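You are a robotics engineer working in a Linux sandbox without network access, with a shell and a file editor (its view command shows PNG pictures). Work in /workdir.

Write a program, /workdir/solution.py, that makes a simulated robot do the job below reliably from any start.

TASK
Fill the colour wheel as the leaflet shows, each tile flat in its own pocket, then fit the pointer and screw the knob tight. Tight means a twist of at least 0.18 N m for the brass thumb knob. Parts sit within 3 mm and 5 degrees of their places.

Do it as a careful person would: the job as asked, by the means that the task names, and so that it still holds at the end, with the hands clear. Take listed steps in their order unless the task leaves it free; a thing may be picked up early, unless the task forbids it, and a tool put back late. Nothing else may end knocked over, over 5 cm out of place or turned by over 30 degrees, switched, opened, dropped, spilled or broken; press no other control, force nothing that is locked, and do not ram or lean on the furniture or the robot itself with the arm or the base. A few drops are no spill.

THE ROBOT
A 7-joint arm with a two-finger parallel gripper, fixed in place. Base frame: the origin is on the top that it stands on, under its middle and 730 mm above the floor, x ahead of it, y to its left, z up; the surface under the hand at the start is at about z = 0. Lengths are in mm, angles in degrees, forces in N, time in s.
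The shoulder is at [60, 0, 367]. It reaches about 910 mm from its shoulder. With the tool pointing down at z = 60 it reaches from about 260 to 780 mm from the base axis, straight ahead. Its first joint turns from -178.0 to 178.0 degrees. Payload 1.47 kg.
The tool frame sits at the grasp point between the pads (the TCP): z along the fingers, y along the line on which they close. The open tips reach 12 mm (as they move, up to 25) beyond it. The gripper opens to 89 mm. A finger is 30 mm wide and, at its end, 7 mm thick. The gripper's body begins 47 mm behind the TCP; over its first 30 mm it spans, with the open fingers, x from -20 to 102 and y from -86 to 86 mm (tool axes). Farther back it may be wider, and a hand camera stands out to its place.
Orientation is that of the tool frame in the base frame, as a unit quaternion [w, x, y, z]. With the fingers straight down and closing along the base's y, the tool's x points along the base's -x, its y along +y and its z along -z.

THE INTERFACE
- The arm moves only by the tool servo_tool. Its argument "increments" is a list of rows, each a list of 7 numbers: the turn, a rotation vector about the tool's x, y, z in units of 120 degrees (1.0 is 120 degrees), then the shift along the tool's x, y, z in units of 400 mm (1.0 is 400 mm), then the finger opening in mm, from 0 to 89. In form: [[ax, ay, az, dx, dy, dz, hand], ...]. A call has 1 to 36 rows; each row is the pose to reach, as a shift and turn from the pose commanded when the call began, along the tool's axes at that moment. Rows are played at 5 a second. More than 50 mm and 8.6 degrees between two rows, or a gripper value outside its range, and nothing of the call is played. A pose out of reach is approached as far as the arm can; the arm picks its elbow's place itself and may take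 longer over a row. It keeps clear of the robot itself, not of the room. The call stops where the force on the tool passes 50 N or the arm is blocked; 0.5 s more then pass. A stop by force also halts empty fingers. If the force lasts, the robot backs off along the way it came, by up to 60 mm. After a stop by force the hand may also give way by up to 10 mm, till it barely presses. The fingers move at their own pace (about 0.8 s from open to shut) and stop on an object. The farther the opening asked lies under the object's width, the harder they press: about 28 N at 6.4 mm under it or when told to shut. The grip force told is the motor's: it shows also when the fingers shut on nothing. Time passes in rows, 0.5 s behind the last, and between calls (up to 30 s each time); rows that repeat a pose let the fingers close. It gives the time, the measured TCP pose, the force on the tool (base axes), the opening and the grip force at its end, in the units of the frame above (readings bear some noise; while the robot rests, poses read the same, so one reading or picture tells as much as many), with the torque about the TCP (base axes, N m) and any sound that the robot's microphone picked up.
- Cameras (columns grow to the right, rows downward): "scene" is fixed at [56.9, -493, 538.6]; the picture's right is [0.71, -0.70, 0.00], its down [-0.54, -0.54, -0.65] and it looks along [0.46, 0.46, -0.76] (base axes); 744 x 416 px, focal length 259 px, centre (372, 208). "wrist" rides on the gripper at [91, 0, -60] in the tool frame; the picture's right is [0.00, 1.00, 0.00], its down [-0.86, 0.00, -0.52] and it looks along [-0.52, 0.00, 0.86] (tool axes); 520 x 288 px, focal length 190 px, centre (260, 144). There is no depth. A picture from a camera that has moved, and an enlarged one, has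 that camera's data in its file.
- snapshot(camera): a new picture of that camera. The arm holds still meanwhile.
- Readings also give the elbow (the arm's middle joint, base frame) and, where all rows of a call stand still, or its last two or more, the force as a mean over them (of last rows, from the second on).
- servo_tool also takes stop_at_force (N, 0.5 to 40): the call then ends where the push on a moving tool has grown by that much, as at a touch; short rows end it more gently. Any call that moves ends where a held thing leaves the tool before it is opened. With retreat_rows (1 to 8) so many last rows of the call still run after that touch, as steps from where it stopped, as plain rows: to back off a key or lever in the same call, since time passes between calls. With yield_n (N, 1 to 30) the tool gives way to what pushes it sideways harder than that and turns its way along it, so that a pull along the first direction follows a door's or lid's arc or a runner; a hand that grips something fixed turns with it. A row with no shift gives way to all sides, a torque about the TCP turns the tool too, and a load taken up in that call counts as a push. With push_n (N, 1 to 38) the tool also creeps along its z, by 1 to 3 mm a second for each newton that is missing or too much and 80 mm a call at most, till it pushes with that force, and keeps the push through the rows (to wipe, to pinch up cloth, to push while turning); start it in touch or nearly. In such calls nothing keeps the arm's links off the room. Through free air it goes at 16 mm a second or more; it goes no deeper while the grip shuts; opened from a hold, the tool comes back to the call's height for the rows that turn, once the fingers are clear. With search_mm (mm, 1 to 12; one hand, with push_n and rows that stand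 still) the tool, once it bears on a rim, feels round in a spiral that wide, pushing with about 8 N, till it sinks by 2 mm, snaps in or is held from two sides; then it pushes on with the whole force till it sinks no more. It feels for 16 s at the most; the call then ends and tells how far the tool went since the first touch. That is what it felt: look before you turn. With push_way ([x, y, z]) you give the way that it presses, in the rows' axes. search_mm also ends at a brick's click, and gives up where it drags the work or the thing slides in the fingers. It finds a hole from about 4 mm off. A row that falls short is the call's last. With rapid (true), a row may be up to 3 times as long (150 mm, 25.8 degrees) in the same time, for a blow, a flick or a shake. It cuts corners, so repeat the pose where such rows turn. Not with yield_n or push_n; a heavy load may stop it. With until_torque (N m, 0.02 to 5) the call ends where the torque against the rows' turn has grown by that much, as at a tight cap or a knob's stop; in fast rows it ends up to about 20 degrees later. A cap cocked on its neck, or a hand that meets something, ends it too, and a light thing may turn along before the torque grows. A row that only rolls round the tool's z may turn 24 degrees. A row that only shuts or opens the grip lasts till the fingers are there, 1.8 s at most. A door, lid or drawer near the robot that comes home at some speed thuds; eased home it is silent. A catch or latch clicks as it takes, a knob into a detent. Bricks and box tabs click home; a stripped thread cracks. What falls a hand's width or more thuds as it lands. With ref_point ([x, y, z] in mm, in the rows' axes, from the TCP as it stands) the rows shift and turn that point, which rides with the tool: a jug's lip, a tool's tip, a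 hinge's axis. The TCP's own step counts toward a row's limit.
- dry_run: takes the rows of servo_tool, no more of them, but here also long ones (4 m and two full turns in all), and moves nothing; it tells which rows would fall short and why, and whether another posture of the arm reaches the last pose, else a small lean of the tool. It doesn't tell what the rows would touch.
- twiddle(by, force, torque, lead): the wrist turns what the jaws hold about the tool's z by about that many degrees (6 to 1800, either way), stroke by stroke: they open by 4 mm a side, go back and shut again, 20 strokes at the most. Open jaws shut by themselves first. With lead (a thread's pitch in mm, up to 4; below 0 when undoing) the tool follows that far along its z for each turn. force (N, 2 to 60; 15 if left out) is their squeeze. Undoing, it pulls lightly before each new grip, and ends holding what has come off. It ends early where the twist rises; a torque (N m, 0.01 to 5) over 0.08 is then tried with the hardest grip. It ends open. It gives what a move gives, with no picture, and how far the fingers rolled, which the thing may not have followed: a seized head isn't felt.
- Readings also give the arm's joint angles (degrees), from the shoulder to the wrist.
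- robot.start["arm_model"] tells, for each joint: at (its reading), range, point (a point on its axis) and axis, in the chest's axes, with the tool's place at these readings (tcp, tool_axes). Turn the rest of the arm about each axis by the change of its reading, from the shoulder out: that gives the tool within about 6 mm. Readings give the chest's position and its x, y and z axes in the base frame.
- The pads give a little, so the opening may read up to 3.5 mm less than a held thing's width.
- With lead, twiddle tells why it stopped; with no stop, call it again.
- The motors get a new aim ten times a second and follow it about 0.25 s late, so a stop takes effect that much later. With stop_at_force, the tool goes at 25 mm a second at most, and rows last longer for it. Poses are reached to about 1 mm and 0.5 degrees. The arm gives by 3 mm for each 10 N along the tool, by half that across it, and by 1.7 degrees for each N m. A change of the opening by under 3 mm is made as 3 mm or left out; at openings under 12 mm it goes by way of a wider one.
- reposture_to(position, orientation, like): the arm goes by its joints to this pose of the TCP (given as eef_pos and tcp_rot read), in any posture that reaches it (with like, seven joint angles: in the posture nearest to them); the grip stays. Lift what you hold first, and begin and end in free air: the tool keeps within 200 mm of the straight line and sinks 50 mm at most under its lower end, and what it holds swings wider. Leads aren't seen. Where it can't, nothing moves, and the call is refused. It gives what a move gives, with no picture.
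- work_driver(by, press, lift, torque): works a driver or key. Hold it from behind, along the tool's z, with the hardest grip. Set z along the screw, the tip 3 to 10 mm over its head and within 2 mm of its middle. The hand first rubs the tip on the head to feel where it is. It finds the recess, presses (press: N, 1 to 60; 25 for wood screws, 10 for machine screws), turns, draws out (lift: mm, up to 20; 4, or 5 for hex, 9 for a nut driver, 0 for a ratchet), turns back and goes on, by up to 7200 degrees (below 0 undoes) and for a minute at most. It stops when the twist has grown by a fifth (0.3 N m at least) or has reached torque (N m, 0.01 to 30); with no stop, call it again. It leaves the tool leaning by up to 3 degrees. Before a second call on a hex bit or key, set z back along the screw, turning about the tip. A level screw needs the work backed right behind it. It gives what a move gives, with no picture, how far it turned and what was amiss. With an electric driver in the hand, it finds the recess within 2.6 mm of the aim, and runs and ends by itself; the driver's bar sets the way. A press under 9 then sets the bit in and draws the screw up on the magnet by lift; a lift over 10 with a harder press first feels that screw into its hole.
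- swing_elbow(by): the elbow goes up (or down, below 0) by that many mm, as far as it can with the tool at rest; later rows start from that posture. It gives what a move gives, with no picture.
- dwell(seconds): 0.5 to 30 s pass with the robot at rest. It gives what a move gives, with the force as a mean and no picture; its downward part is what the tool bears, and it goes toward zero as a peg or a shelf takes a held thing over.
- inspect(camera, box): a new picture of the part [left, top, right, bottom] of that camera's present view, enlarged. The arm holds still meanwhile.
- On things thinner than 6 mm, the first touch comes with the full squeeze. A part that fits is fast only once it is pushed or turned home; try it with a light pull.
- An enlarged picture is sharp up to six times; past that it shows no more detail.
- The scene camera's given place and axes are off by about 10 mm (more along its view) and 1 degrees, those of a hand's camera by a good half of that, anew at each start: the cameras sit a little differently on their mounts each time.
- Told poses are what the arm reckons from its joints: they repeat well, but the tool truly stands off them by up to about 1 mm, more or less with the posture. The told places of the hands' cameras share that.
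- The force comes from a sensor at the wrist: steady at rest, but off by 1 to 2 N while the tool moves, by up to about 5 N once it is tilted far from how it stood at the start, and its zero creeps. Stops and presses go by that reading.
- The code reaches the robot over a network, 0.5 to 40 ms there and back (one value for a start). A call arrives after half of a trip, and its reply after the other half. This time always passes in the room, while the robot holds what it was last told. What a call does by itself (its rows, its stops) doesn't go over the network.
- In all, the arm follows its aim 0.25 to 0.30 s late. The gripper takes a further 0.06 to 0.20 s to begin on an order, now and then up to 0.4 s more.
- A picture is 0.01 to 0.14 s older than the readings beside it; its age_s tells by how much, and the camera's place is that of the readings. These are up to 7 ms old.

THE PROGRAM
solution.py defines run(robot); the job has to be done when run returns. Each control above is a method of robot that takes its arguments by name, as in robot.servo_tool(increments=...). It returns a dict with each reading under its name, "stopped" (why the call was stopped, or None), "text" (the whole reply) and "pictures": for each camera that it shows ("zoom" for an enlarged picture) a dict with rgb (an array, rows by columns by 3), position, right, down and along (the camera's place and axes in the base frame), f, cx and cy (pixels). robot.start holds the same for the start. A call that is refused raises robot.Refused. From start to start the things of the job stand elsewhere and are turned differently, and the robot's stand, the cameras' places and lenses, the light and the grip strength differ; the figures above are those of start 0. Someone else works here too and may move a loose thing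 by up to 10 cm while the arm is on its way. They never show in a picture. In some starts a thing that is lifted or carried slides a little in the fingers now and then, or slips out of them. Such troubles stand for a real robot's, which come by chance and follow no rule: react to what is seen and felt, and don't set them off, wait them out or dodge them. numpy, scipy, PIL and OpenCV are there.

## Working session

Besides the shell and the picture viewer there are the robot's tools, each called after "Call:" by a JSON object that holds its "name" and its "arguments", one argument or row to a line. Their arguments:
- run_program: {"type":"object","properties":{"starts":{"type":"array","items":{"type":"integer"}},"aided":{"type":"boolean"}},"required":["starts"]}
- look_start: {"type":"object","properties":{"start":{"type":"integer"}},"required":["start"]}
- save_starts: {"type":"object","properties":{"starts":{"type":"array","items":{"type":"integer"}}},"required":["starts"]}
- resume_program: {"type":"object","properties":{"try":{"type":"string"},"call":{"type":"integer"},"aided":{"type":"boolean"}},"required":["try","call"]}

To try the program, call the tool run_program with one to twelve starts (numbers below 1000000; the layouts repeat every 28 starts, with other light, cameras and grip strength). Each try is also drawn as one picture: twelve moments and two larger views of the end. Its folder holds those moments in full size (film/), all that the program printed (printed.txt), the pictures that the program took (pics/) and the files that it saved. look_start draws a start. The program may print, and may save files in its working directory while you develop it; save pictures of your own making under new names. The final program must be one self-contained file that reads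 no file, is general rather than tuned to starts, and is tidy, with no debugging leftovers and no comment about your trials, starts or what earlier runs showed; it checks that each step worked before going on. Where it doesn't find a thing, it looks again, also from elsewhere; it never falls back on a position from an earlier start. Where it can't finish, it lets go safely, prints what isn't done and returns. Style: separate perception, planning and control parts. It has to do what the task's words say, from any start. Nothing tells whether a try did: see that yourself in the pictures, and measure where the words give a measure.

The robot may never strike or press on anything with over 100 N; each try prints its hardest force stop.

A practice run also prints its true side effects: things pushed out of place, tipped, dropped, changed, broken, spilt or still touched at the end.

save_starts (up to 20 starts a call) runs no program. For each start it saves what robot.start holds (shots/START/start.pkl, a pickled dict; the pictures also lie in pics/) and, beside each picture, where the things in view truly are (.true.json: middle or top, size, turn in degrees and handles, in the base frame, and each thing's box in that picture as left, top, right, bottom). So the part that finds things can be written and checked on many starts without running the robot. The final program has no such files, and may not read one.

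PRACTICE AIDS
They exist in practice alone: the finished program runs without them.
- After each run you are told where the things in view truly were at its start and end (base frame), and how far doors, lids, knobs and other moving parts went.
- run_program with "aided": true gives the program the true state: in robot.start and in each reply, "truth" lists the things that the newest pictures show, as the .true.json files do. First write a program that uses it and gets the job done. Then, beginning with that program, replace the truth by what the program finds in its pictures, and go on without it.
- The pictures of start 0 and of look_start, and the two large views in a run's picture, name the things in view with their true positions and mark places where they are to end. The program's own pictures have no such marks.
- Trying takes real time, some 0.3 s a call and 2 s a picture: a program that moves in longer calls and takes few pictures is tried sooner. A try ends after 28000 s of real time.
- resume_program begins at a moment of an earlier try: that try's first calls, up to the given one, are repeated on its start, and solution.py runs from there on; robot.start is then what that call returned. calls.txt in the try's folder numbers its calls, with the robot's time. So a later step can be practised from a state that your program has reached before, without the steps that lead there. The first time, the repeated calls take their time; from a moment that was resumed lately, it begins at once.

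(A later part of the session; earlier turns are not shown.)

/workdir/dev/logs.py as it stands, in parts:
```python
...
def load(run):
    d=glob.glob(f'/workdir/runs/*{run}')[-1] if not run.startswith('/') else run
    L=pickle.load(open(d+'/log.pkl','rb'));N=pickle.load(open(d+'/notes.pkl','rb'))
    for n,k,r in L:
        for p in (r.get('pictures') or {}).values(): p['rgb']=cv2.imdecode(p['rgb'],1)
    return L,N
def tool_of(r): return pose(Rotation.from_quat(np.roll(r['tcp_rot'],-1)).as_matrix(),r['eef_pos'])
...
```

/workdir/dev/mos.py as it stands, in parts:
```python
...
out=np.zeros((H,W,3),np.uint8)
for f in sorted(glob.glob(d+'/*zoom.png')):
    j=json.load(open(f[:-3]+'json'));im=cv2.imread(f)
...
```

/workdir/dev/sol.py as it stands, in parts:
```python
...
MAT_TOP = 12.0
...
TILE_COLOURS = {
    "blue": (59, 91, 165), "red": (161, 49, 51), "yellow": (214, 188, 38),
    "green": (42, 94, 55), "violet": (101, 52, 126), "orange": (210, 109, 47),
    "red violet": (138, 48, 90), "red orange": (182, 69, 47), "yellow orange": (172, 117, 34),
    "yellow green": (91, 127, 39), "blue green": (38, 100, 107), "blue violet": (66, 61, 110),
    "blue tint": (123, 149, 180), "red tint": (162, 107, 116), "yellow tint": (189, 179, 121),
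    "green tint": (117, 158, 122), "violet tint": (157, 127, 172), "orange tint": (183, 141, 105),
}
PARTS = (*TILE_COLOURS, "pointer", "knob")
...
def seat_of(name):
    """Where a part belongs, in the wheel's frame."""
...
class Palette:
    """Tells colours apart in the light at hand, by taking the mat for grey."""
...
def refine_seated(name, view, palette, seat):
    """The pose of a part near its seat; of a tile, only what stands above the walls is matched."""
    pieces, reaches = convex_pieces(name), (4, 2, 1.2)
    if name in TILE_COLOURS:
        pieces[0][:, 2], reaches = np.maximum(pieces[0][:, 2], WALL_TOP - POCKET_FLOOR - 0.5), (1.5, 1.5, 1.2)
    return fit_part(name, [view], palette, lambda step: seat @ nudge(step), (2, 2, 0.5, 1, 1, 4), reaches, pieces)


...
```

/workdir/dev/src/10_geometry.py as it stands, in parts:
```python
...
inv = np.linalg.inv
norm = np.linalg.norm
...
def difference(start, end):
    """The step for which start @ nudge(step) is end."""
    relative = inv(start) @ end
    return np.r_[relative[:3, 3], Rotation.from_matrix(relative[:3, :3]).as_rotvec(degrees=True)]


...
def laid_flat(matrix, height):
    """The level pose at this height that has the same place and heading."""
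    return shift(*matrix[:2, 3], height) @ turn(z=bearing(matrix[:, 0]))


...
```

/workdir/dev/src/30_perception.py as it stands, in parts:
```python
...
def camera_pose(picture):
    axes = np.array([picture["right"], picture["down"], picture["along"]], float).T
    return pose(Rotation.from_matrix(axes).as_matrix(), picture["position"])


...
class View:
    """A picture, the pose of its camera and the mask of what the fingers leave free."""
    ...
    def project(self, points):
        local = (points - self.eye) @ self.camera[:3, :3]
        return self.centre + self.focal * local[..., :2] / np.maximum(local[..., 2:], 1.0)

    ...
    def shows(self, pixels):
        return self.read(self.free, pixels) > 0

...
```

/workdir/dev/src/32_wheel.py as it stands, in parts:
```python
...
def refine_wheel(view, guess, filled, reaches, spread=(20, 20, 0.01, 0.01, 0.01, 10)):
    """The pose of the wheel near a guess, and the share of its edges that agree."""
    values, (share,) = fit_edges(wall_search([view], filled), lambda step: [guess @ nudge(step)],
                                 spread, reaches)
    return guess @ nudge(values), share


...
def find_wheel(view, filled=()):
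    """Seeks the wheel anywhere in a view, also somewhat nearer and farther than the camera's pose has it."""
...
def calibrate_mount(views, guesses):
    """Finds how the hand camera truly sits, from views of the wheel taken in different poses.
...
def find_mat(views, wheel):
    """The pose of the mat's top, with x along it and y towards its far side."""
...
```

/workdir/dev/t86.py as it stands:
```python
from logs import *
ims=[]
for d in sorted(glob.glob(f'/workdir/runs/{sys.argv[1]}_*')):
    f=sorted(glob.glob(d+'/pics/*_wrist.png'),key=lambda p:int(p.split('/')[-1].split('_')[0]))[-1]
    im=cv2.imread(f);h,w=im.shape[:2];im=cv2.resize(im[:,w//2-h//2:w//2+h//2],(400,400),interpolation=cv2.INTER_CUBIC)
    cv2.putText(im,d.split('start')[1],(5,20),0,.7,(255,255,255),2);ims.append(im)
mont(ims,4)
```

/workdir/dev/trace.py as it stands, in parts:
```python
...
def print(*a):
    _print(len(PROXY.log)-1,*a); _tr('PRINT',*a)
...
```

```bash
cd /workdir/dev; cat > t93.py <<'E'
from logs import *
import os
def views(d):
    out={}
    st=pickle.load(open('/workdir/shots/0/start.pkl','rb'));tm=inv(tool_of(st))@camera_pose(st['pictures']['wrist'])
    for f in glob.glob(d+'/pics/*.png'):
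        if 'scene' in f: continue
        j=json.load(open(f[:-3]+'json'));j['rgb']=cv2.imread(f)[...,::-1]
        c=camera_pose(j);out[int(os.path.basename(f).split('_')[0])]=(f,View(j,c,c@inv(tm),60))
    return dict(sorted(out.items()))
for d in sorted(glob.glob(f'/workdir/runs/{sys.argv[1]}*')):
    V=views(d);W=[v for i,(f,v) in V.items() if f.endswith('wrist.png') and i>0]
    k=0
    while True:
        five=W[k:k+5];g=[find_wheel(v) for v in five]
        if all(x is not None for x in g):
            err,wheel,sh=calibrate_mount(five,g)
            if min(sh)>.7: break
        k+=1
    for f,v in V.values(): v.camera=v.camera@err
    pal=Palette(five,find_mat(five,wheel))
    if len(sys.argv)>2:
        w=wheel
        for i,(f,v) in V.items():
            if v.shows(v.project(w[None,:3,3])[None]).all() and norm(v.eye-w[:3,3])<400:
                w2,s=refine_wheel(v,w,(),(6,4,2,1.5))
                if s>.6: w=w2;print(i,w[:2,3].round(1),end='; ')
        continue
    vs=[v for f,v in V.values()];last=W[-2]
    w=find_wheel(last,tuple(TILE_COLOURS));w,_=refine_wheel(last,laid_flat(w,MAT_TOP),tuple(TILE_COLOURS),(6,4,2))
    z=[v for i,(f,v) in V.items() if f.endswith('zoom.png')];i0=vs.index(last);z=vs[i0+1:i0+21]
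    o=[]
    for name,v in zip(PARTS,z):
        if name in('blue tint','green tint','violet tint','pointer','knob'):
            w2,_=refine_wheel(v,w,tuple(TILE_COLOURS),(4,2,1.2),(5,5,.5,.2,.2,3))
            p,s=refine_seated(name,v,pal,w2@seat_of(name));dd=difference(w2@seat_of(name),p)
            o.append(f'{name}: {norm(dd[:3]):.1f}mm {dd[5] if name!="knob" else 0:+.1f}deg ({s:.2f})')
    print(d[-3:],' | '.join(o))
E
python t93.py 034; python t93.py 034_start139 x
```

```text
132 blue tint: 0.8mm +0.1deg (0.83) | green tint: 0.7mm -0.3deg (0.96) | violet tint: 0.8mm +0.1deg (1.00) | pointer: 1.9mm +0.9deg (0.65) | knob: 1.1mm +0.0deg (0.85)
133 blue tint: 0.5mm -0.1deg (0.64) | green tint: 0.4mm -0.0deg (0.72) | violet tint: 0.4mm -0.0deg (0.91) | pointer: 0.7mm -3.2deg (0.63) | knob: 0.4mm +0.0deg (0.93)
134 blue tint: 0.6mm +0.3deg (0.62) | green tint: 0.5mm -0.1deg (0.88) | violet tint: 0.6mm -0.0deg (0.93) | pointer: 1.2mm +0.2deg (0.65) | knob: 0.4mm +0.0deg (0.96)
135 blue tint: 0.6mm -0.2deg (0.62) | green tint: 0.4mm +0.1deg (0.79) | violet tint: 0.5mm -0.0deg (0.93) | pointer: 1.7mm -0.4deg (0.70) | knob: 0.5mm +0.0deg (0.80)
136 blue tint: 0.8mm +0.3deg (0.92) | green tint: 0.6mm +0.1deg (0.95) | violet tint: 0.8mm -0.5deg (1.00) | pointer: 0.6mm +0.0deg (0.76) | knob: 0.5mm +0.0deg (0.83)
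137 blue tint: 0.5mm +0.3deg (0.62) | green tint: 0.5mm -0.2deg (0.83) | violet tint: 0.6mm +0.1deg (0.96) | pointer: 1.8mm -0.2deg (0.68) | knob: 0.5mm +0.0deg (1.00)
138 blue tint: 0.3mm -0.1deg (0.66) | green tint: 0.6mm +0.2deg (0.87) | violet tint: 0.7mm +0.0deg (0.91) | pointer: 1.7mm -0.0deg (0.62) | knob: 0.2mm +0.0deg (0.99)
139 blue tint: 0.5mm +0.2deg (0.61) | green tint: 0.5mm +0.1deg (0.89) | violet tint: 0.4mm +0.2deg (0.90) | pointer: 1.0mm -0.1deg (0.67) | knob: 0.6mm +0.0deg (0.76)
140 blue tint: 0.4mm +0.3deg (0.76) | green tint: 0.2mm -0.2deg (0.91) | violet tint: 0.5mm -0.0deg (0.93) | pointer: 1.6mm -0.3deg (0.76) | knob: 0.3mm +0.0deg (0.89)
141 blue tint: 0.3mm +0.2deg (0.90) | green tint: 0.6mm +0.0deg (1.00) | violet tint: 0.7mm -0.2deg (0.83) | pointer: 1.1mm -0.4deg (0.65) | knob: 0.9mm +0.0deg (0.70)
142 blue tint: 0.4mm +0.3deg (0.65) | green tint: 0.6mm -0.1deg (0.82) | violet tint: 0.7mm +0.1deg (0.96) | pointer: 1.4mm -0.4deg (0.66) | knob: 0.6mm +0.0deg (0.93)
143 blue tint: 0.5mm +0.3deg (0.67) | green tint: 0.5mm -0.2deg (0.91) | violet tint: 0.6mm +0.1deg (0.90) | pointer: 0.8mm -0.2deg (0.72) | knob: 0.4mm +0.0deg (0.96)
0 [470.   32.2]; 6 [470.4  32.1]; 9 [470.5  32.2]; 12 [470.5  32.2]; 16 [470.5  32.2]; 19 [470.3  32.3]; 24 [469.9  31.8]; 39 [471.1  32.6]; 63 [471.   31.9]; 76 [470.6  31.5]; 91 [470.6  32. ]; 94 [471.   32.1]; 103 [471.   32.2]; 118 [470.2  32.1]; 121 [470.5  32.3]; 150 [470.3  31.7]; 153 [470.5  32. ]; 162 [470.3  31.6]; 173 [471.1  32. ]; 176 [471.   31.8]; 187 [471.   32.1]; 199 [470.6  32.4]; 211 [470.5  32.2]; 224 [470.7  32.2]; 236 [470.9  32.1]; 254 [470.9  32. ]; 292 [470.5  32. ]; 295 [470.  32.]; 303 [470.3  32. ]; 314 [470.2  31.9]; 326 [470.3  31.7]; 336 [470.6  31.5]; 340 [470.4  31.4]; 348 [470.6  31.7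]; 360 [470.9  31.4]; 371 [471.   31.9]; 383 [470.4  31.8]; 394 [470.5  31.8]; 405 [470.9  31.9]; 416 [470.9  31.9]; 427 [470.3  32.2]; 438 [470.3  31.8]; 449 [470.2  32.1]; 460 [470.3  31.9]; 472 [470.7  31.6]; 483 [470.7  31.8]; 504 [469.9  30.8]; 515 [470.9  32.1]; 519 [470.8  31.6]; 527 [470.5  31.9]; 529 [470.3  32.3]; 531 [470.4  32.3]; 533 [470.3  32.1]; 536 [470.3  32.2]; 537 [470.4  32.3]; 539 [470.3  32.2]; 540 [470.4  32.2]; 542 [470.4  32.2]; 543 [470.4  32.2]; 544 [470.4  32.2]; 545 [470.4  32.2]; 546 [470.3  32.2]; 547 [470.4  32.2]; 564 [470.5  31.8]; 567 [470.2  31.5]; 579 [472.8  33.7]; 591 [475.4  36.2]; 608 [477.2  39.2]; 624 [477.1  38.8]; 643 [477.1  37.9]; 655 [477.2  38.1]; 667 [477.4  38.3]; 683 [476.6  38.1]; 684 [476.5  38.2]; 685 [476.6  38.3]; 687 [476.7  38.2]; 689 [476.6  38.2]; 691 [476.6  38.3]; 694 [476.6  38.3]; 696 [476.6  38.2]; 697 [476.6  38.2]; 698 [476.7  38.3]; 699 [476.6  38.3]; 700 [476.6  38.2]; 701 [476.7  38.3]; 702 [476.6  38.2]; 703 [476.6  38.3]; 705 [476.5  38.1]; 
```

Call:
{"name": "run_program", "arguments": {
  "starts": [144,145,146,147,148,149,150,151,152,153,154,155],
  "aided": false
}}

```text
start 144: the program ran to its end; ended at 1388 s after 704 calls; force stops 0; side effects: none; picture: runs/035_start144/film.png
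truly, at the start (base frame, mm): colour wheel base middle [356.0, 237.0, 51.0], turned 89.0 degrees; yellow tile middle [130.0, 540.0, 23.0], turned 6.0 degrees; yellow orange tile middle [310.0, 48.0, 25.0], turned 112.0 degrees; orange tile middle [102.0, 645.0, 13.0], turned 10.0 degrees; red orange tile middle [362.0, 616.0, 25.0], turned -42.0 degrees; red tile middle [269.0, 615.0, 25.0], turned -106.0 degrees; red violet tile middle [477.0, -100.0, 25.0], turned -137.0 degrees; violet tile middle [123.0, 446.0, 21.0], turned 19.0 degrees; blue violet tile middle [363.0, 735.0, 13.0], turned 21.0 degrees; blue tile middle [273.0, 528.0, 25.0], turned -76.0 degrees; blue green tile middle [296.0, -152.0, 25.0], turned -85.0 degrees; green tile middle [195.0, -151.0, 25.0], turned -99.0 degrees; yellow green tile middle [362.0, -148.0, 25.0], turned -86.0 degrees; yellow tint tile middle [273.0, -55.0, 25.0], turned -102.0 degrees; orange tint tile middle [353.0, 431.0, 25.0], turned -103.0 degrees; red tint tile middle [190.0, -55.0, 25.0], turned -89.0 degrees
truly, at the end (base frame, mm): colour wheel base middle [356.0, 235.0, 51.0], turned 89.0 degrees; yellow tile middle [254.0, 237.0, 47.0], turned 89.0 degrees; yellow orange tile middle [269.0, 288.0, 47.0], turned 59.0 degrees; orange tile middle [306.0, 325.0, 47.0], turned 29.0 degrees; red orange tile middle [358.0, 337.0, 47.0], turned -1.0 degrees; red tile middle [409.0, 323.0, 47.0], turned -31.0 degrees; red violet tile middle [445.0, 285.0, 47.0], turned -61.0 degrees; violet tile middle [458.0, 233.0, 47.0], turned -91.0 degrees; blue violet tile middle [443.0, 182.0, 47.0], turned -121.0 degrees; blue tile middle [406.0, 146.0, 47.0], turned -151.0 degrees; blue green tile middle [354.0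, 133.0, 47.0], turned 179.0 degrees; green tile middle [303.0, 148.0, 47.0], turned 149.0 degrees; yellow green tile middle [266.0, 186.0, 47.0], turned 119.0 degrees; yellow tint tile middle [309.0, 236.0, 47.0], turned 89.0 degrees; orange tint tile middle [333.0, 276.0, 47.0], turned 29.0 degrees; red tint tile middle [380.0, 276.0, 47.0], turned -31.0 degrees
setback: a move ended early: stopped in row 14: the held thing left the tool; the commanded pose is now the measured one
done: the wheel is full, the pointer on, the knob tight

start 145: the program ran to its end; ended at 1155 s after 592 calls; force stops 0; side effects: none; picture: runs/035_start145/film.png
truly, at the start (base frame, mm): colour wheel base middle [315.0, 271.0, 51.0], turned -90.0 degrees; yellow tile middle [115.0, 657.0, 18.0], turned 3.0 degrees; yellow orange tile middle [358.0, -108.0, 25.0], turned 163.0 degrees; orange tile middle [205.0, 664.0, 25.0], turned 112.0 degrees; red orange tile middle [373.0, 680.0, 25.0], turned -174.0 degrees; red tile middle [277.0, 467.0, 25.0], turned -89.0 degrees; red violet tile middle [275.0, 78.0, 25.0], turned -76.0 degrees; violet tile middle [184.0, 564.0, 25.0], turned 133.0 degrees; blue violet tile middle [278.0, 657.0, 25.0], turned -87.0 degrees; blue tile middle [277.0, 563.0, 25.0], turned -77.0 degrees; blue green tile middle [269.0, -165.0, 25.0], turned 16.0 degrees; green tile middle [191.0, -114.0, 25.0], turned -100.0 degrees; yellow green tile middle [456.0, -98.0, 25.0], turned 60.0 degrees; yellow tint tile middle [270.0, -19.0, 25.0], turned -103.0 degrees; orange tint tile middle [360.0, 489.0, 25.0], turned 12.0 degrees; red tint tile middle [187.0, -18.0, 25.0], turned -90.0 degrees
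truly, at the end (base frame, mm): colour wheel base middle [316.0, 270.0, 51.0], turned -90.0 degrees; yellow tile middle [417.0, 270.0, 47.0], turned -90.0 degrees; yellow orange tile middle [404.0, 219.0, 47.0], turned -121.0 degrees; orange tile middle [367.0, 182.0, 47.0], turned -150.0 degrees; red orange tile middle [315.0, 168.0, 47.0], turned 179.0 degrees; red tile middle [265.0, 183.0, 47.0], turned 150.0 degrees; red violet tile middle [227.0, 220.0, 47.0], turned 120.0 degrees; violet tile middle [214.0, 271.0, 47.0], turned 90.0 degrees; blue violet tile middle [227.0, 322.0, 47.0], turned 60.0 degrees; blue tile middle [265.0, 359.0, 47.0], turned 30.0 degrees; blue green tile middle [317.0, 372.0, 47.0], turned 0.0 degrees; green tile middle [368.0, 359.0, 47.0], turned -31.0 degrees; yellow green tile middle [405.0, 321.0, 47.0], turned -60.0 degrees; yellow tint tile middle [363.0, 271.0, 47.0], turned -90.0 degrees; orange tint tile middle [339.0, 229.0, 47.0], turned -150.0 degrees; red tint tile middle [292.0, 230.0, 47.0], turned 150.0 degrees
done: the wheel is full, the pointer on, the knob tight

start 146: the program ran to its end; ended at 1314 s after 664 calls; force stops 0; side effects: none; picture: runs/035_start146/film.png
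truly, at the start (base frame, mm): colour wheel base middle [310.0, 255.0, 51.0], turned -90.0 degrees; yellow tile middle [103.0, 665.0, 18.0], turned -151.0 degrees; yellow orange tile middle [407.0, 19.0, 25.0], turned 30.0 degrees; orange tile middle [155.0, 574.0, 25.0], turned -64.0 degrees; red orange tile middle [262.0, 739.0, 13.0], turned 36.0 degrees; red tile middle [271.0, 450.0, 25.0], turned -88.0 degrees; red violet tile middle [271.0, 62.0, 25.0], turned -76.0 degrees; violet tile middle [125.0, 249.0, 21.0], turned 79.0 degrees; blue violet tile middle [364.0, 707.0, 21.0], turned -17.0 degrees; blue tile middle [271.0, 547.0, 25.0], turned -76.0 degrees; blue green tile middle [271.0, -131.0, 25.0], turned -98.0 degrees; green tile middle [188.0, -131.0, 25.0], turned -99.0 degrees; yellow green tile middle [365.0, -142.0, 25.0], turned 2.0 degrees; yellow tint tile middle [266.0, -35.0, 25.0], turned -103.0 degrees; orange tint tile middle [350.0, 450.0, 25.0], turned -103.0 degrees; red tint tile middle [184.0, -35.0, 25.0], turned -90.0 degrees
truly, at the end (base frame, mm): colour wheel base middle [309.0, 255.0, 51.0], turned -90.0 degrees; yellow tile middle [411.0, 255.0, 47.0], turned -90.0 degrees; yellow orange tile middle [397.0, 204.0, 47.0], turned -120.0 degrees; orange tile middle [360.0, 167.0, 47.0], turned -150.0 degrees; red orange tile middle [309.0, 153.0, 47.0], turned 180.0 degrees; red tile middle [258.0, 166.0, 47.0], turned 150.0 degrees; red violet tile middle [221.0, 204.0, 47.0], turned 120.0 degrees; violet tile middle [207.0, 255.0, 47.0], turned 90.0 degrees; blue violet tile middle [221.0, 306.0, 47.0], turned 60.0 degrees; blue tile middle [258.0, 344.0, 47.0], turned 30.0 degrees; blue green tile middle [310.0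, 357.0, 47.0], turned 0.0 degrees; green tile middle [360.0, 344.0, 47.0], turned -30.0 degrees; yellow green tile middle [397.0, 306.0, 47.0], turned -60.0 degrees; yellow tint tile middle [356.0, 255.0, 47.0], turned -90.0 degrees; orange tint tile middle [333.0, 214.0, 47.0], turned -150.0 degrees; red tint tile middle [286.0, 214.0, 47.0], turned 150.0 degrees
setback: what looks like the red violet does not have its outline
setback: a move ended early: stopped in row 16: the held thing left the tool; the commanded pose is now the measured one
done: the wheel is full, the pointer on, the knob tight

start 147: the program ran to its end; ended at 1209 s after 626 calls; force stops 0; side effects: none; picture: runs/035_start147/film.png
truly, at the start (base frame, mm): colour wheel base middle [400.0, -39.0, 51.0], turned -135.0 degrees; yellow tile middle [420.0, 266.0, 13.0], turned -137.0 degrees; yellow orange tile middle [161.0, -443.0, 20.0], turned -117.0 degrees; orange tile middle [492.0, 319.0, 21.0], turned 170.0 degrees; red orange tile middle [643.0, 139.0, 25.0], turned -135.0 degrees; red tile middle [510.0, 127.0, 25.0], turned -134.0 degrees; red violet tile middle [238.0, -172.0, 25.0], turned 132.0 degrees; violet tile middle [310.0, 174.0, 13.0], turned 141.0 degrees; blue violet tile middle [670.0, 291.0, 25.0], turned -133.0 degrees; blue tile middle [578.0, 195.0, 25.0], turned -121.0 degrees; blue green tile middle [194.0, -353.0, 25.0], turned 48.0 degrees; green tile middle [40.0, -226.0, 25.0], turned -145.0 degrees; yellow green tile middle [298.0, -372.0, 25.0], turned 137.0 degrees; yellow tint tile middle [163.0, -214.0, 25.0], turned -148.0 degrees; orange tint tile middle [566.0, 70.0, 25.0], turned -148.0 degrees; red tint tile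 middle [105.0, -155.0, 25.0], turned -135.0 degrees
truly, at the end (base frame, mm): colour wheel base middle [398.0, -38.0, 51.0], turned -135.0 degrees; yellow tile middle [470.0, -110.0, 47.0], turned -135.0 degrees; yellow orange tile middle [424.0, -136.0, 47.0], turned -165.0 degrees; orange tile middle [371.0, -136.0, 47.0], turned 165.0 degrees; red orange tile middle [325.0, -110.0, 47.0], turned 135.0 degrees; red tile middle [299.0, -65.0, 47.0], turned 104.0 degrees; red violet tile middle [299.0, -11.0, 47.0], turned 75.0 degrees; violet tile middle [326.0, 33.0, 47.0], turned 45.0 degrees; blue violet tile middle [372.0, 61.0, 47.0], turned 14.0 degrees; blue tile middle [425.0, 60.0, 47.0], turned -15.0 degrees; blue green tile middle [471.0, 34.0, 47.0], turned -45.0 degrees; green tile middle [496.0, -12.0, 47.0], turned -75.0 degrees; yellow green tile middle [496.0, -65.0, 47.0], turned -105.0 degrees; yellow tint tile middle [431.0, -72.0, 47.0], turned -135.0 degrees; orange tint tile middle [386.0, -84.0, 47.0], turned 165.0 degrees; red tint tile middle [352.0, -51.0, 47.0], turned 105.0 degrees
setback: the yellow green is no longer where it was
done: the wheel is full, the pointer on, the knob tight

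start 148: the program ran to its end; ended at 1255 s after 670 calls; force stops 0; side effects: none; picture: runs/035_start148/film.png
truly, at the start (base frame, mm): colour wheel base middle [358.0, -78.0, 51.0], turned -135.0 degrees; yellow tile middle [556.0, 308.0, 25.0], turned -137.0 degrees; yellow orange tile middle [145.0, -311.0, 25.0], turned -105.0 degrees; orange tile middle [465.0, 329.0, 13.0], turned -101.0 degrees; red orange tile middle [717.0, 239.0, 13.0], turned 137.0 degrees; red tile middle [468.0, 87.0, 25.0], turned -134.0 degrees; red violet tile middle [193.0, -187.0, 25.0], turned -121.0 degrees; violet tile middle [370.0, 194.0, 22.0], turned -150.0 degrees; blue violet tile middle [615.0, 228.0, 25.0], turned 131.0 degrees; blue tile middle [537.0, 155.0, 25.0], turned -121.0 degrees; blue green tile middle [14.0, -369.0, 22.0], turned 134.0 degrees; green tile middle [-2.0, -264.0, 25.0], turned -145.0 degrees; yellow green tile middle [105.0, -426.0, 25.0], turned 94.0 degrees; yellow tint tile middle [243.0, -436.0, 25.0], turned -24.0 degrees; orange tint tile middle [524.0, 30.0, 25.0], turned -148.0 degrees; red tint tile middle [63.0, -193.0, 25.0], turned -135.0 degrees
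truly, at the end (base frame, mm): colour wheel base middle [357.0, -78.0, 51.0], turned -135.0 degrees; yellow tile middle [429.0, -150.0, 47.0], turned -135.0 degrees; yellow orange tile middle [383.0, -177.0, 47.0], turned -165.0 degrees; orange tile middle [330.0, -177.0, 47.0], turned 165.0 degrees; red orange tile middle [285.0, -150.0, 47.0], turned 135.0 degrees; red tile middle [258.0, -104.0, 47.0], turned 105.0 degrees; red violet tile middle [259.0, -51.0, 47.0], turned 75.0 degrees; violet tile middle [285.0, -6.0, 47.0], turned 45.0 degrees; blue violet tile middle [331.0, 21.0, 47.0], turned 15.0 degrees; blue tile middle [383.0, 21.0, 47.0], turned -15.0 degrees; blue green tile middle [429.0, -6.0, 47.0], turned -45.0 degrees; green tile middle [456.0, -52.0, 47.0], turned -75.0 degrees; yellow green tile middle [455.0, -104.0, 47.0], turned -105.0 degrees; yellow tint tile middle [390.0, -111.0, 47.0], turned -135.0 degrees; orange tint tile middle [345.0, -123.0, 47.0], turned 165.0 degrees; red tint tile middle [311.0, -90.0, 47.0], turned 105.0 degrees
done: the wheel is full, the pointer on, the knob tight

start 149: the program ran to its end; ended at 1228 s after 638 calls; force stops 0; side effects: none; picture: runs/035_start149/film.png
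truly, at the start (base frame, mm): colour wheel base middle [470.0, 32.0, 51.0], turned -135.0 degrees; yellow tile middle [480.0, 315.0, 19.0], turned 36.0 degrees; yellow orange tile middle [288.0, -262.0, 25.0], turned 2.0 degrees; orange tile middle [573.0, 439.0, 13.0], turned -113.0 degrees; red orange tile middle [812.0, 325.0, 22.0], turned 59.0 degrees; red tile middle [581.0, 197.0, 25.0], turned -134.0 degrees; red violet tile middle [365.0, -345.0, 19.0], turned 118.0 degrees; violet tile middle [594.0, 328.0, 25.0], turned -49.0 degrees; blue violet tile middle [715.0, 332.0, 25.0], turned -132.0 degrees; blue tile middle [649.0, 266.0, 25.0], turned -121.0 degrees; blue green tile middle [133.0, -262.0, 23.0], turned 56.0 degrees; green tile middle [111.0, -155.0, 25.0], turned -145.0 degrees; yellow green tile middle [203.0, -314.0, 25.0], turned -106.0 degrees; yellow tint tile middle [234.0, -143.0, 25.0], turned -148.0 degrees; orange tint tile middle [636.0, 141.0, 25.0], turned -148.0 degrees; red tint tile middle [176.0, -84.0, 25.0], turned -135.0 degrees
truly, at the end (base frame, mm): colour wheel base middle [469.0, 30.0, 51.0], turned -135.0 degrees; yellow tile middle [541.0, -41.0, 47.0], turned -135.0 degrees; yellow orange tile middle [495.0, -68.0, 47.0], turned -165.0 degrees; orange tile middle [443.0, -68.0, 47.0], turned 165.0 degrees; red orange tile middle [396.0, -42.0, 47.0], turned 135.0 degrees; red tile middle [371.0, 4.0, 47.0], turned 105.0 degrees; red violet tile middle [371.0, 57.0, 47.0], turned 75.0 degrees; violet tile middle [397.0, 103.0, 47.0], turned 45.0 degrees; blue violet tile middle [443.0, 128.0, 47.0], turned 15.0 degrees; blue tile middle [495.0, 129.0, 47.0], turned -15.0 degrees; blue green tile middle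 [541.0, 103.0, 47.0], turned -45.0 degrees; green tile middle [567.0, 57.0, 47.0], turned -75.0 degrees; yellow green tile middle [568.0, 4.0, 47.0], turned -105.0 degrees; yellow tint tile middle [503.0, -3.0, 47.0], turned -135.0 degrees; orange tint tile middle [457.0, -15.0, 47.0], turned 165.0 degrees; red tint tile middle [423.0, 18.0, 47.0], turned 105.0 degrees
setback: the red is no longer where it was
done: the wheel is full, the pointer on, the knob tight

start 150: the program ran to its end; ended at 1188 s after 596 calls; force stops 0; side effects: none; picture: runs/035_start150/film.png
truly, at the start (base frame, mm): colour wheel base middle [310.0, 255.0, 51.0], turned -90.0 degrees; yellow tile middle [195.0, 551.0, 25.0], turned 172.0 degrees; yellow orange tile middle [373.0, -75.0, 25.0], turned 170.0 degrees; orange tile middle [117.0, 630.0, 19.0], turned -89.0 degrees; red orange tile middle [273.0, 731.0, 13.0], turned -72.0 degrees; red tile middle [271.0, 450.0, 25.0], turned -88.0 degrees; red violet tile middle [434.0, -166.0, 25.0], turned -90.0 degrees; violet tile middle [101.0, 300.0, 13.0], turned -87.0 degrees; blue violet tile middle [271.0, 641.0, 25.0], turned -87.0 degrees; blue tile middle [271.0, 547.0, 25.0], turned -76.0 degrees; blue green tile middle [271.0, -131.0, 25.0], turned -98.0 degrees; green tile middle [188.0, -131.0, 25.0], turned -99.0 degrees; yellow green tile middle [457.0, -83.0, 25.0], turned -115.0 degrees; yellow tint tile middle [266.0, -35.0, 25.0], turned -103.0 degrees; orange tint tile middle [350.0, 450.0, 25.0], turned -103.0 degrees; red tint tile middle [184.0, -35.0, 25.0], turned -90.0 degrees
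truly, at the end (base frame, mm): colour wheel base middle [310.0, 254.0, 51.0], turned -90.0 degrees; yellow tile middle [411.0, 254.0, 47.0], turned -89.0 degrees; yellow orange tile middle [398.0, 203.0, 47.0], turned -120.0 degrees; orange tile middle [361.0, 166.0, 47.0], turned -149.0 degrees; red orange tile middle [310.0, 152.0, 47.0], turned 180.0 degrees; red tile middle [260.0, 166.0, 47.0], turned 150.0 degrees; red violet tile middle [222.0, 203.0, 47.0], turned 120.0 degrees; violet tile middle [208.0, 254.0, 47.0], turned 91.0 degrees; blue violet tile middle [221.0, 305.0, 47.0], turned 60.0 degrees; blue tile middle [258.0, 342.0, 47.0], turned 30.0 degrees; blue green tile middle [310.0, 356.0, 47.0], turned 0.0 degrees; green tile middle [361.0, 343.0, 47.0], turned -30.0 degrees; yellow green tile middle [398.0, 306.0, 47.0], turned -60.0 degrees; yellow tint tile middle [357.0, 254.0, 47.0], turned -89.0 degrees; orange tint tile middle [334.0, 214.0, 47.0], turned -150.0 degrees; red tint tile middle [286.0, 212.0, 47.0], turned 150.0 degrees
done: the wheel is full, the pointer on, the knob tight

start 151: the program ran to its end; ended at 1321 s after 682 calls; force stops 0; side effects: none; picture: runs/035_start151/film.png
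truly, at the start (base frame, mm): colour wheel base middle [310.0, 155.0, 51.0], turned -90.0 degrees; yellow tile middle [88.0, 322.0, 13.0], turned 110.0 degrees; yellow orange tile middle [450.0, -74.0, 25.0], turned -137.0 degrees; orange tile middle [189.0, 437.0, 25.0], turned 21.0 degrees; red orange tile middle [279.0, 636.0, 13.0], turned -67.0 degrees; red tile middle [419.0, 601.0, 23.0], turned 16.0 degrees; red violet tile middle [271.0, -38.0, 25.0], turned -76.0 degrees; violet tile middle [96.0, 498.0, 13.0], turned 139.0 degrees; blue violet tile middle [297.0, 539.0, 25.0], turned -11.0 degrees; blue tile middle [273.0, 456.0, 25.0], turned 67.0 degrees; blue green tile middle [355.0, -166.0, 25.0], turned -30.0 degrees; green tile middle [188.0, -231.0, 25.0], turned -99.0 degrees; yellow green tile middle [500.0, -174.0, 20.0], turned 128.0 degrees; yellow tint tile middle [266.0, -135.0, 25.0], turned -103.0 degrees; orange tint tile middle [350.0, 350.0, 25.0], turned -103.0 degrees; red tint tile middle [184.0, -135.0, 25.0], turned -90.0 degrees
truly, at the end (base frame, mm): colour wheel base middle [308.0, 155.0, 51.0], turned -90.0 degrees; yellow tile middle [410.0, 156.0, 47.0], turned -90.0 degrees; yellow orange tile middle [397.0, 105.0, 47.0], turned -120.0 degrees; orange tile middle [359.0, 67.0, 47.0], turned -150.0 degrees; red orange tile middle [308.0, 53.0, 47.0], turned 180.0 degrees; red tile middle [258.0, 67.0, 47.0], turned 150.0 degrees; red violet tile middle [220.0, 103.0, 47.0], turned 120.0 degrees; violet tile middle [207.0, 155.0, 47.0], turned 90.0 degrees; blue violet tile middle [220.0, 206.0, 47.0], turned 60.0 degrees; blue tile middle [258.0, 244.0, 47.0], turned 30.0 degrees; blue green tile middle [309.0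, 257.0, 47.0], turned 0.0 degrees; green tile middle [360.0, 243.0, 47.0], turned -30.0 degrees; yellow green tile middle [396.0, 207.0, 47.0], turned -60.0 degrees; yellow tint tile middle [356.0, 155.0, 47.0], turned -90.0 degrees; orange tint tile middle [332.0, 114.0, 47.0], turned -151.0 degrees; red tint tile middle [285.0, 113.0, 47.0], turned 150.0 degrees
done: the wheel is full, the pointer on, the knob tight

start 152: the program ran to its end; ended at 1536 s after 771 calls; force stops 0; side effects: none; picture: runs/035_start152/film.png
truly, at the start (base frame, mm): colour wheel base middle [310.0, 255.0, 51.0], turned -90.0 degrees; yellow tile middle [103.0, 346.0, 13.0], turned 27.0 degrees; yellow orange tile middle [456.0, -118.0, 25.0], turned -117.0 degrees; orange tile middle [91.0, 598.0, 13.0], turned -67.0 degrees; red orange tile middle [305.0, 732.0, 13.0], turned -70.0 degrees; red tile middle [271.0, 450.0, 25.0], turned -88.0 degrees; red violet tile middle [271.0, 62.0, 25.0], turned -76.0 degrees; violet tile middle [88.0, 475.0, 13.0], turned -178.0 degrees; blue violet tile middle [271.0, 641.0, 25.0], turned -87.0 degrees; blue tile middle [271.0, 547.0, 25.0], turned -76.0 degrees; blue green tile middle [368.0, -159.0, 25.0], turned -64.0 degrees; green tile middle [188.0, -131.0, 25.0], turned -99.0 degrees; yellow green tile middle [363.0, -49.0, 25.0], turned -149.0 degrees; yellow tint tile middle [266.0, -35.0, 25.0], turned -103.0 degrees; orange tint tile middle [350.0, 450.0, 25.0], turned -103.0 degrees; red tint tile middle [184.0, -35.0, 25.0], turned -90.0 degrees
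truly, at the end (base frame, mm): colour wheel base middle [310.0, 254.0, 51.0], turned -91.0 degrees; yellow tile middle [412.0, 253.0, 47.0], turned -91.0 degrees; yellow orange tile middle [398.0, 202.0, 47.0], turned -121.0 degrees; orange tile middle [360.0, 165.0, 47.0], turned -151.0 degrees; red orange tile middle [308.0, 152.0, 47.0], turned 179.0 degrees; red tile middle [258.0, 166.0, 47.0], turned 149.0 degrees; red violet tile middle [221.0, 204.0, 47.0], turned 119.0 degrees; violet tile middle [208.0, 255.0, 47.0], turned 89.0 degrees; blue violet tile middle [223.0, 306.0, 47.0], turned 59.0 degrees; blue tile middle [260.0, 343.0, 47.0], turned 29.0 degrees; blue green tile middle [312.0, 356.0, 47.0], turned -1.0 degrees; green tile middle [362.0, 342.0, 47.0], turned -31.0 degrees; yellow green tile middle [399.0, 304.0, 47.0], turned -61.0 degrees; yellow tint tile middle [357.0, 253.0, 47.0], turned -91.0 degrees; orange tint tile middle [333.0, 212.0, 47.0], turned -151.0 degrees; red tint tile middle [286.0, 213.0, 47.0], turned 149.0 degrees
setback: the blue is no longer where it was
setback: a move ended early: stopped in row 7: the held thing left the tool; the commanded pose is now the measured one
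setback: a move ended early: stopped in row 11: the held thing left the tool; the commanded pose is now the measured one
setback: a move ended early: stopped in row 7: the held thing left the tool; the commanded pose is now the measured one
done: the wheel is full, the pointer on, the knob tight

start 153: the program ran to its end; ended at 1332 s after 684 calls; force stops 0; side effects: none; picture: runs/035_start153/film.png
truly, at the start (base frame, mm): colour wheel base middle [470.0, 32.0, 51.0], turned -135.0 degrees; yellow tile middle [527.0, 319.0, 25.0], turned -11.0 degrees; yellow orange tile middle [280.0, -214.0, 25.0], turned -50.0 degrees; orange tile middle [430.0, 289.0, 13.0], turned 34.0 degrees; red orange tile middle [784.0, 305.0, 25.0], turned -57.0 degrees; red tile middle [581.0, 197.0, 25.0], turned -134.0 degrees; red violet tile middle [306.0, -77.0, 25.0], turned -121.0 degrees; violet tile middle [628.0, 425.0, 25.0], turned 96.0 degrees; blue violet tile middle [772.0, 398.0, 13.0], turned 47.0 degrees; blue tile middle [649.0, 266.0, 25.0], turned -121.0 degrees; blue green tile middle [152.0, -296.0, 20.0], turned -41.0 degrees; green tile middle [111.0, -155.0, 25.0], turned -145.0 degrees; yellow green tile middle [276.0, -359.0, 25.0], turned -97.0 degrees; yellow tint tile middle [234.0, -143.0, 25.0], turned -148.0 degrees; orange tint tile middle [645.0, 137.0, 25.0], turned -8.0 degrees; red tint tile middle [176.0, -84.0, 25.0], turned -135.0 degrees
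truly, at the end (base frame, mm): colour wheel base middle [469.0, 31.0, 51.0], turned -135.0 degrees; yellow tile middle [542.0, -41.0, 47.0], turned -135.0 degrees; yellow orange tile middle [496.0, -67.0, 47.0], turned -166.0 degrees; orange tile middle [443.0, -67.0, 47.0], turned 165.0 degrees; red orange tile middle [397.0, -41.0, 47.0], turned 135.0 degrees; red tile middle [371.0, 5.0, 47.0], turned 105.0 degrees; red violet tile middle [371.0, 58.0, 47.0], turned 75.0 degrees; violet tile middle [398.0, 104.0, 47.0], turned 45.0 degrees; blue violet tile middle [443.0, 130.0, 47.0], turned 15.0 degrees; blue tile middle [495.0, 130.0, 47.0], turned -15.0 degrees; blue green tile middle [542.0, 103.0, 47.0], turned -45.0 degrees; green tile middle [568.0, 58.0, 47.0], turned -75.0 degrees; yellow green tile middle [568.0, 5.0, 47.0], turned -105.0 degrees; yellow tint tile middle [503.0, -2.0, 47.0], turned -135.0 degrees; orange tint tile middle [458.0, -14.0, 47.0], turned 165.0 degrees; red tint tile middle [424.0, 20.0, 47.0], turned 105.0 degrees
setback: it is unclear how the red orange sits in the fingers
done: the wheel is full, the pointer on, the knob tight

start 154: the program ran to its end; ended at 1217 s after 621 calls; force stops 0; side effects: none; picture: runs/035_start154/film.png
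truly, at the start (base frame, mm): colour wheel base middle [404.0, -41.0, 51.0], turned -135.0 degrees; yellow tile middle [447.0, 290.0, 18.0], turned -168.0 degrees; yellow orange tile middle [258.0, -337.0, 25.0], turned 127.0 degrees; orange tile middle [606.0, 320.0, 25.0], turned 21.0 degrees; red orange tile middle [711.0, 165.0, 25.0], turned 60.0 degrees; red tile middle [644.0, 125.0, 25.0], turned -49.0 degrees; red violet tile middle [238.0, -149.0, 25.0], turned -122.0 degrees; violet tile middle [378.0, 214.0, 19.0], turned -28.0 degrees; blue violet tile middle [721.0, 309.0, 13.0], turned -127.0 degrees; blue tile middle [656.0, 233.0, 25.0], turned 111.0 degrees; blue green tile middle [82.0, -335.0, 25.0], turned -2.0 degrees; green tile middle [43.0, -225.0, 25.0], turned -145.0 degrees; yellow green tile middle [196.0, -423.0, 25.0], turned 20.0 degrees; yellow tint tile middle [166.0, -214.0, 25.0], turned -148.0 degrees; orange tint tile middle [548.0, 162.0, 25.0], turned -123.0 degrees; red tint tile middle [108.0, -154.0, 25.0], turned -135.0 degrees
truly, at the end (base frame, mm): colour wheel base middle [401.0, -41.0, 51.0], turned -135.0 degrees; yellow tile middle [473.0, -114.0, 47.0], turned -135.0 degrees; yellow orange tile middle [427.0, -140.0, 47.0], turned -166.0 degrees; orange tile middle [374.0, -140.0, 47.0], turned 165.0 degrees; red orange tile middle [328.0, -113.0, 47.0], turned 135.0 degrees; red tile middle [302.0, -67.0, 47.0], turned 105.0 degrees; red violet tile middle [303.0, -15.0, 47.0], turned 75.0 degrees; violet tile middle [329.0, 31.0, 47.0], turned 45.0 degrees; blue violet tile middle [375.0, 58.0, 47.0], turned 15.0 degrees; blue tile middle [428.0, 56.0, 47.0], turned -16.0 degrees; blue green tile middle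 [473.0, 30.0, 47.0], turned -45.0 degrees; green tile middle [499.0, -15.0, 47.0], turned -75.0 degrees; yellow green tile middle [499.0, -68.0, 47.0], turned -105.0 degrees; yellow tint tile middle [434.0, -75.0, 47.0], turned -136.0 degrees; orange tint tile middle [388.0, -87.0, 47.0], turned 164.0 degrees; red tint tile middle [355.0, -54.0, 47.0], turned 105.0 degrees
done: the wheel is full, the pointer on, the knob tight

start 155: the program ran to its end; ended at 1208 s after 619 calls; force stops 0; side effects: none; picture: runs/035_start155/film.png
truly, at the start (base frame, mm): colour wheel base middle [435.0, -4.0, 51.0], turned -135.0 degrees; yellow tile middle [482.0, 222.0, 25.0], turned -55.0 degrees; yellow orange tile middle [295.0, -336.0, 25.0], turned -171.0 degrees; orange tile middle [566.0, 424.0, 13.0], turned 76.0 degrees; red orange tile middle [699.0, 201.0, 25.0], turned 33.0 degrees; red tile middle [545.0, 162.0, 25.0], turned -134.0 degrees; red violet tile middle [238.0, -259.0, 25.0], turned -178.0 degrees; violet tile middle [361.0, 212.0, 18.0], turned 88.0 degrees; blue violet tile middle [680.0, 296.0, 25.0], turned -132.0 degrees; blue tile middle [613.0, 230.0, 25.0], turned -121.0 degrees; blue green tile middle [139.0, -349.0, 21.0], turned -156.0 degrees; green tile middle [75.0, -190.0, 25.0], turned -145.0 degrees; yellow green tile middle [204.0, -409.0, 21.0], turned -39.0 degrees; yellow tint tile middle [199.0, -178.0, 25.0], turned -148.0 degrees; orange tint tile middle [628.0, 123.0, 25.0], turned -112.0 degrees; red tint tile middle [301.0, 150.0, 13.0], turned 98.0 degrees
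truly, at the end (base frame, mm): colour wheel base middle [434.0, -4.0, 51.0], turned -135.0 degrees; yellow tile middle [506.0, -76.0, 47.0], turned -135.0 degrees; yellow orange tile middle [461.0, -102.0, 47.0], turned -165.0 degrees; orange tile middle [408.0, -102.0, 47.0], turned 165.0 degrees; red orange tile middle [362.0, -76.0, 47.0], turned 135.0 degrees; red tile middle [335.0, -31.0, 47.0], turned 105.0 degrees; red violet tile middle [335.0, 22.0, 47.0], turned 75.0 degrees; violet tile middle [362.0, 68.0, 47.0], turned 44.0 degrees; blue violet tile middle [407.0, 95.0, 47.0], turned 15.0 degrees; blue tile middle [460.0, 95.0, 47.0], turned -15.0 degrees; blue green tile middle [505.0, 68.0, 47.0], turned -45.0 degrees; green tile middle [533.0, 23.0, 47.0], turned -75.0 degrees; yellow green tile middle [532.0, -29.0, 47.0], turned -105.0 degrees; yellow tint tile middle [467.0, -37.0, 47.0], turned -135.0 degrees; orange tint tile middle [422.0, -50.0, 47.0], turned 165.0 degrees; red tint tile middle [388.0, -16.0, 47.0], turned 106.0 degrees
setback: the blue tint is no longer where it was
done: the wheel is full, the pointer on, the knob tight
```

```bash
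cd /workdir/dev; python t86.py 035; python t93.py 035; cmp ../solution.py ../runs/035_start144/solution.py && cmp ../solution.py ../runs/034_start132/solution.py && cmp ../solution.py sol.py && echo same file; grep -c "left the tool" ../runs/03[45]_*/printed.txt | grep -v ":0"; grep -h "met something" ../runs/03[45]_*/printed.txt
```

```text
144 blue tint: 0.4mm +0.3deg (1.00) | green tint: 0.6mm -0.2deg (0.75) | violet tint: 0.5mm +0.3deg (1.00) | pointer: 0.7mm +0.8deg (0.76) | knob: 1.1mm +0.0deg (0.71)
145 blue tint: 0.6mm +0.4deg (0.62) | green tint: 0.6mm +0.4deg (0.83) | violet tint: 0.6mm -0.2deg (0.93) | pointer: 0.4mm -0.4deg (0.65) | knob: 0.3mm +0.0deg (0.94)
146 blue tint: 0.6mm +0.3deg (0.62) | green tint: 0.6mm +0.1deg (0.83) | violet tint: 0.5mm +0.0deg (0.90) | pointer: 0.8mm -1.5deg (0.63) | knob: 0.4mm +0.0deg (0.80)
147 blue tint: 0.5mm +0.4deg (0.66) | green tint: 0.4mm +0.2deg (0.83) | violet tint: 0.5mm +0.1deg (1.00) | pointer: 1.5mm +0.3deg (0.66) | knob: 0.5mm +0.0deg (0.89)
148 blue tint: 0.3mm -0.1deg (0.74) | green tint: 0.6mm +0.4deg (1.00) | violet tint: 0.5mm +0.0deg (0.98) | pointer: 0.9mm +0.3deg (0.81) | knob: 0.6mm +0.0deg (0.91)
149 blue tint: 0.1mm +0.0deg (0.65) | green tint: 0.5mm -0.1deg (0.99) | violet tint: 0.4mm +0.0deg (0.89) | pointer: 0.8mm +0.5deg (0.67) | knob: 0.3mm +0.0deg (0.79)
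150 blue tint: 0.7mm +0.5deg (0.60) | green tint: 0.4mm -0.0deg (0.98) | violet tint: 0.3mm +0.1deg (0.89) | pointer: 1.2mm -0.1deg (0.67) | knob: 0.4mm +0.0deg (0.92)
151 blue tint: 0.5mm -0.1deg (0.70) | green tint: 0.8mm +0.1deg (1.00) | violet tint: 0.5mm +0.1deg (1.00) | pointer: 0.5mm +0.1deg (0.78) | knob: 0.6mm +0.0deg (0.94)
152 blue tint: 0.3mm +0.4deg (0.64) | green tint: 0.4mm -0.3deg (0.81) | violet tint: 0.5mm +0.1deg (0.96) | pointer: 1.4mm -0.2deg (0.64) | knob: 0.4mm +0.0deg (0.92)
153 blue tint: 0.8mm +0.1deg (0.85) | green tint: 1.2mm -0.1deg (1.00) | violet tint: 0.6mm +0.1deg (1.00) | pointer: 0.5mm -0.8deg (0.78) | knob: 0.5mm +0.0deg (0.94)
154 blue tint: 0.6mm +0.3deg (0.62) | green tint: 0.7mm -0.2deg (0.82) | violet tint: 0.8mm +0.1deg (0.97) | pointer: 0.4mm -0.0deg (0.66) | knob: 0.4mm +0.0deg (0.89)
155 blue tint: 0.5mm +0.0deg (0.62) | green tint: 0.5mm -0.1deg (0.88) | violet tint: 0.5mm -0.0deg (0.92) | pointer: 1.1mm -0.0deg (0.67) | knob: 0.4mm +0.0deg (0.92)
same file
../runs/034_start135/printed.txt:2
../runs/035_start144/printed.txt:1
../runs/035_start146/printed.txt:1
../runs/035_start152/printed.txt:3
setback: the fingers met something on their way to the green
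```

View /workdir/dev/a.png

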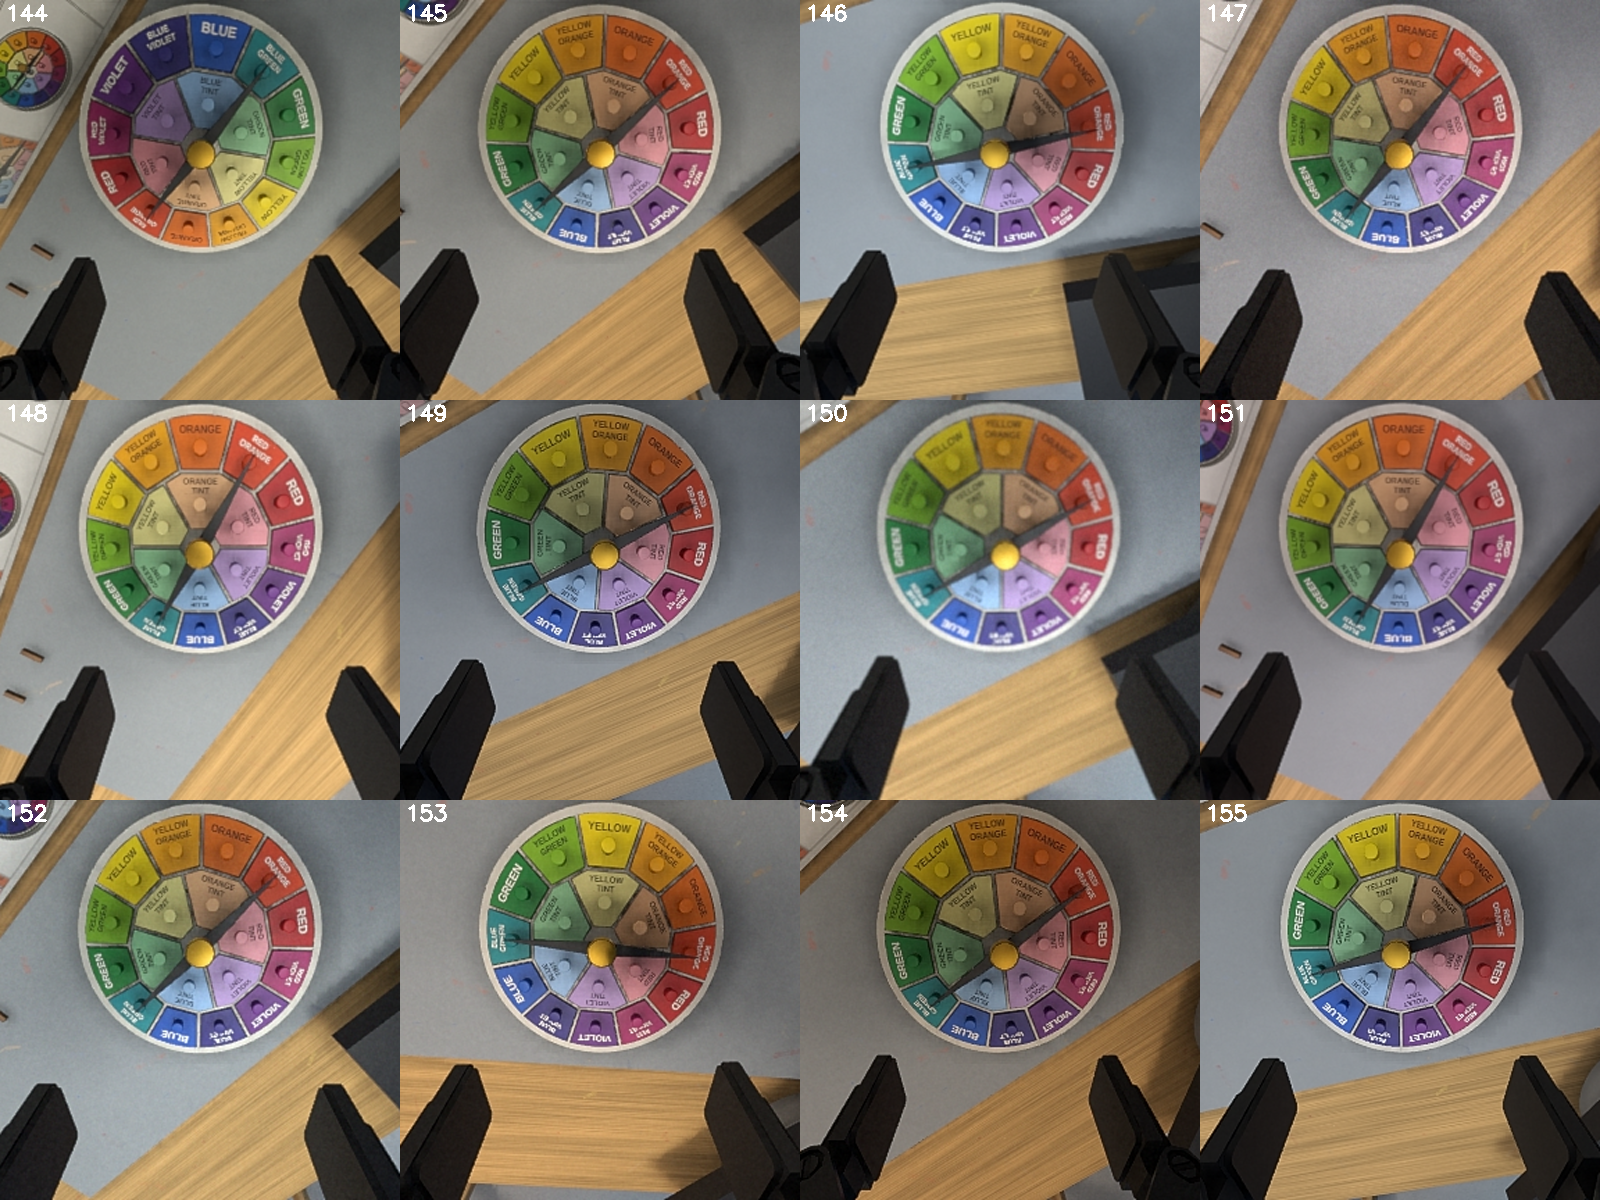

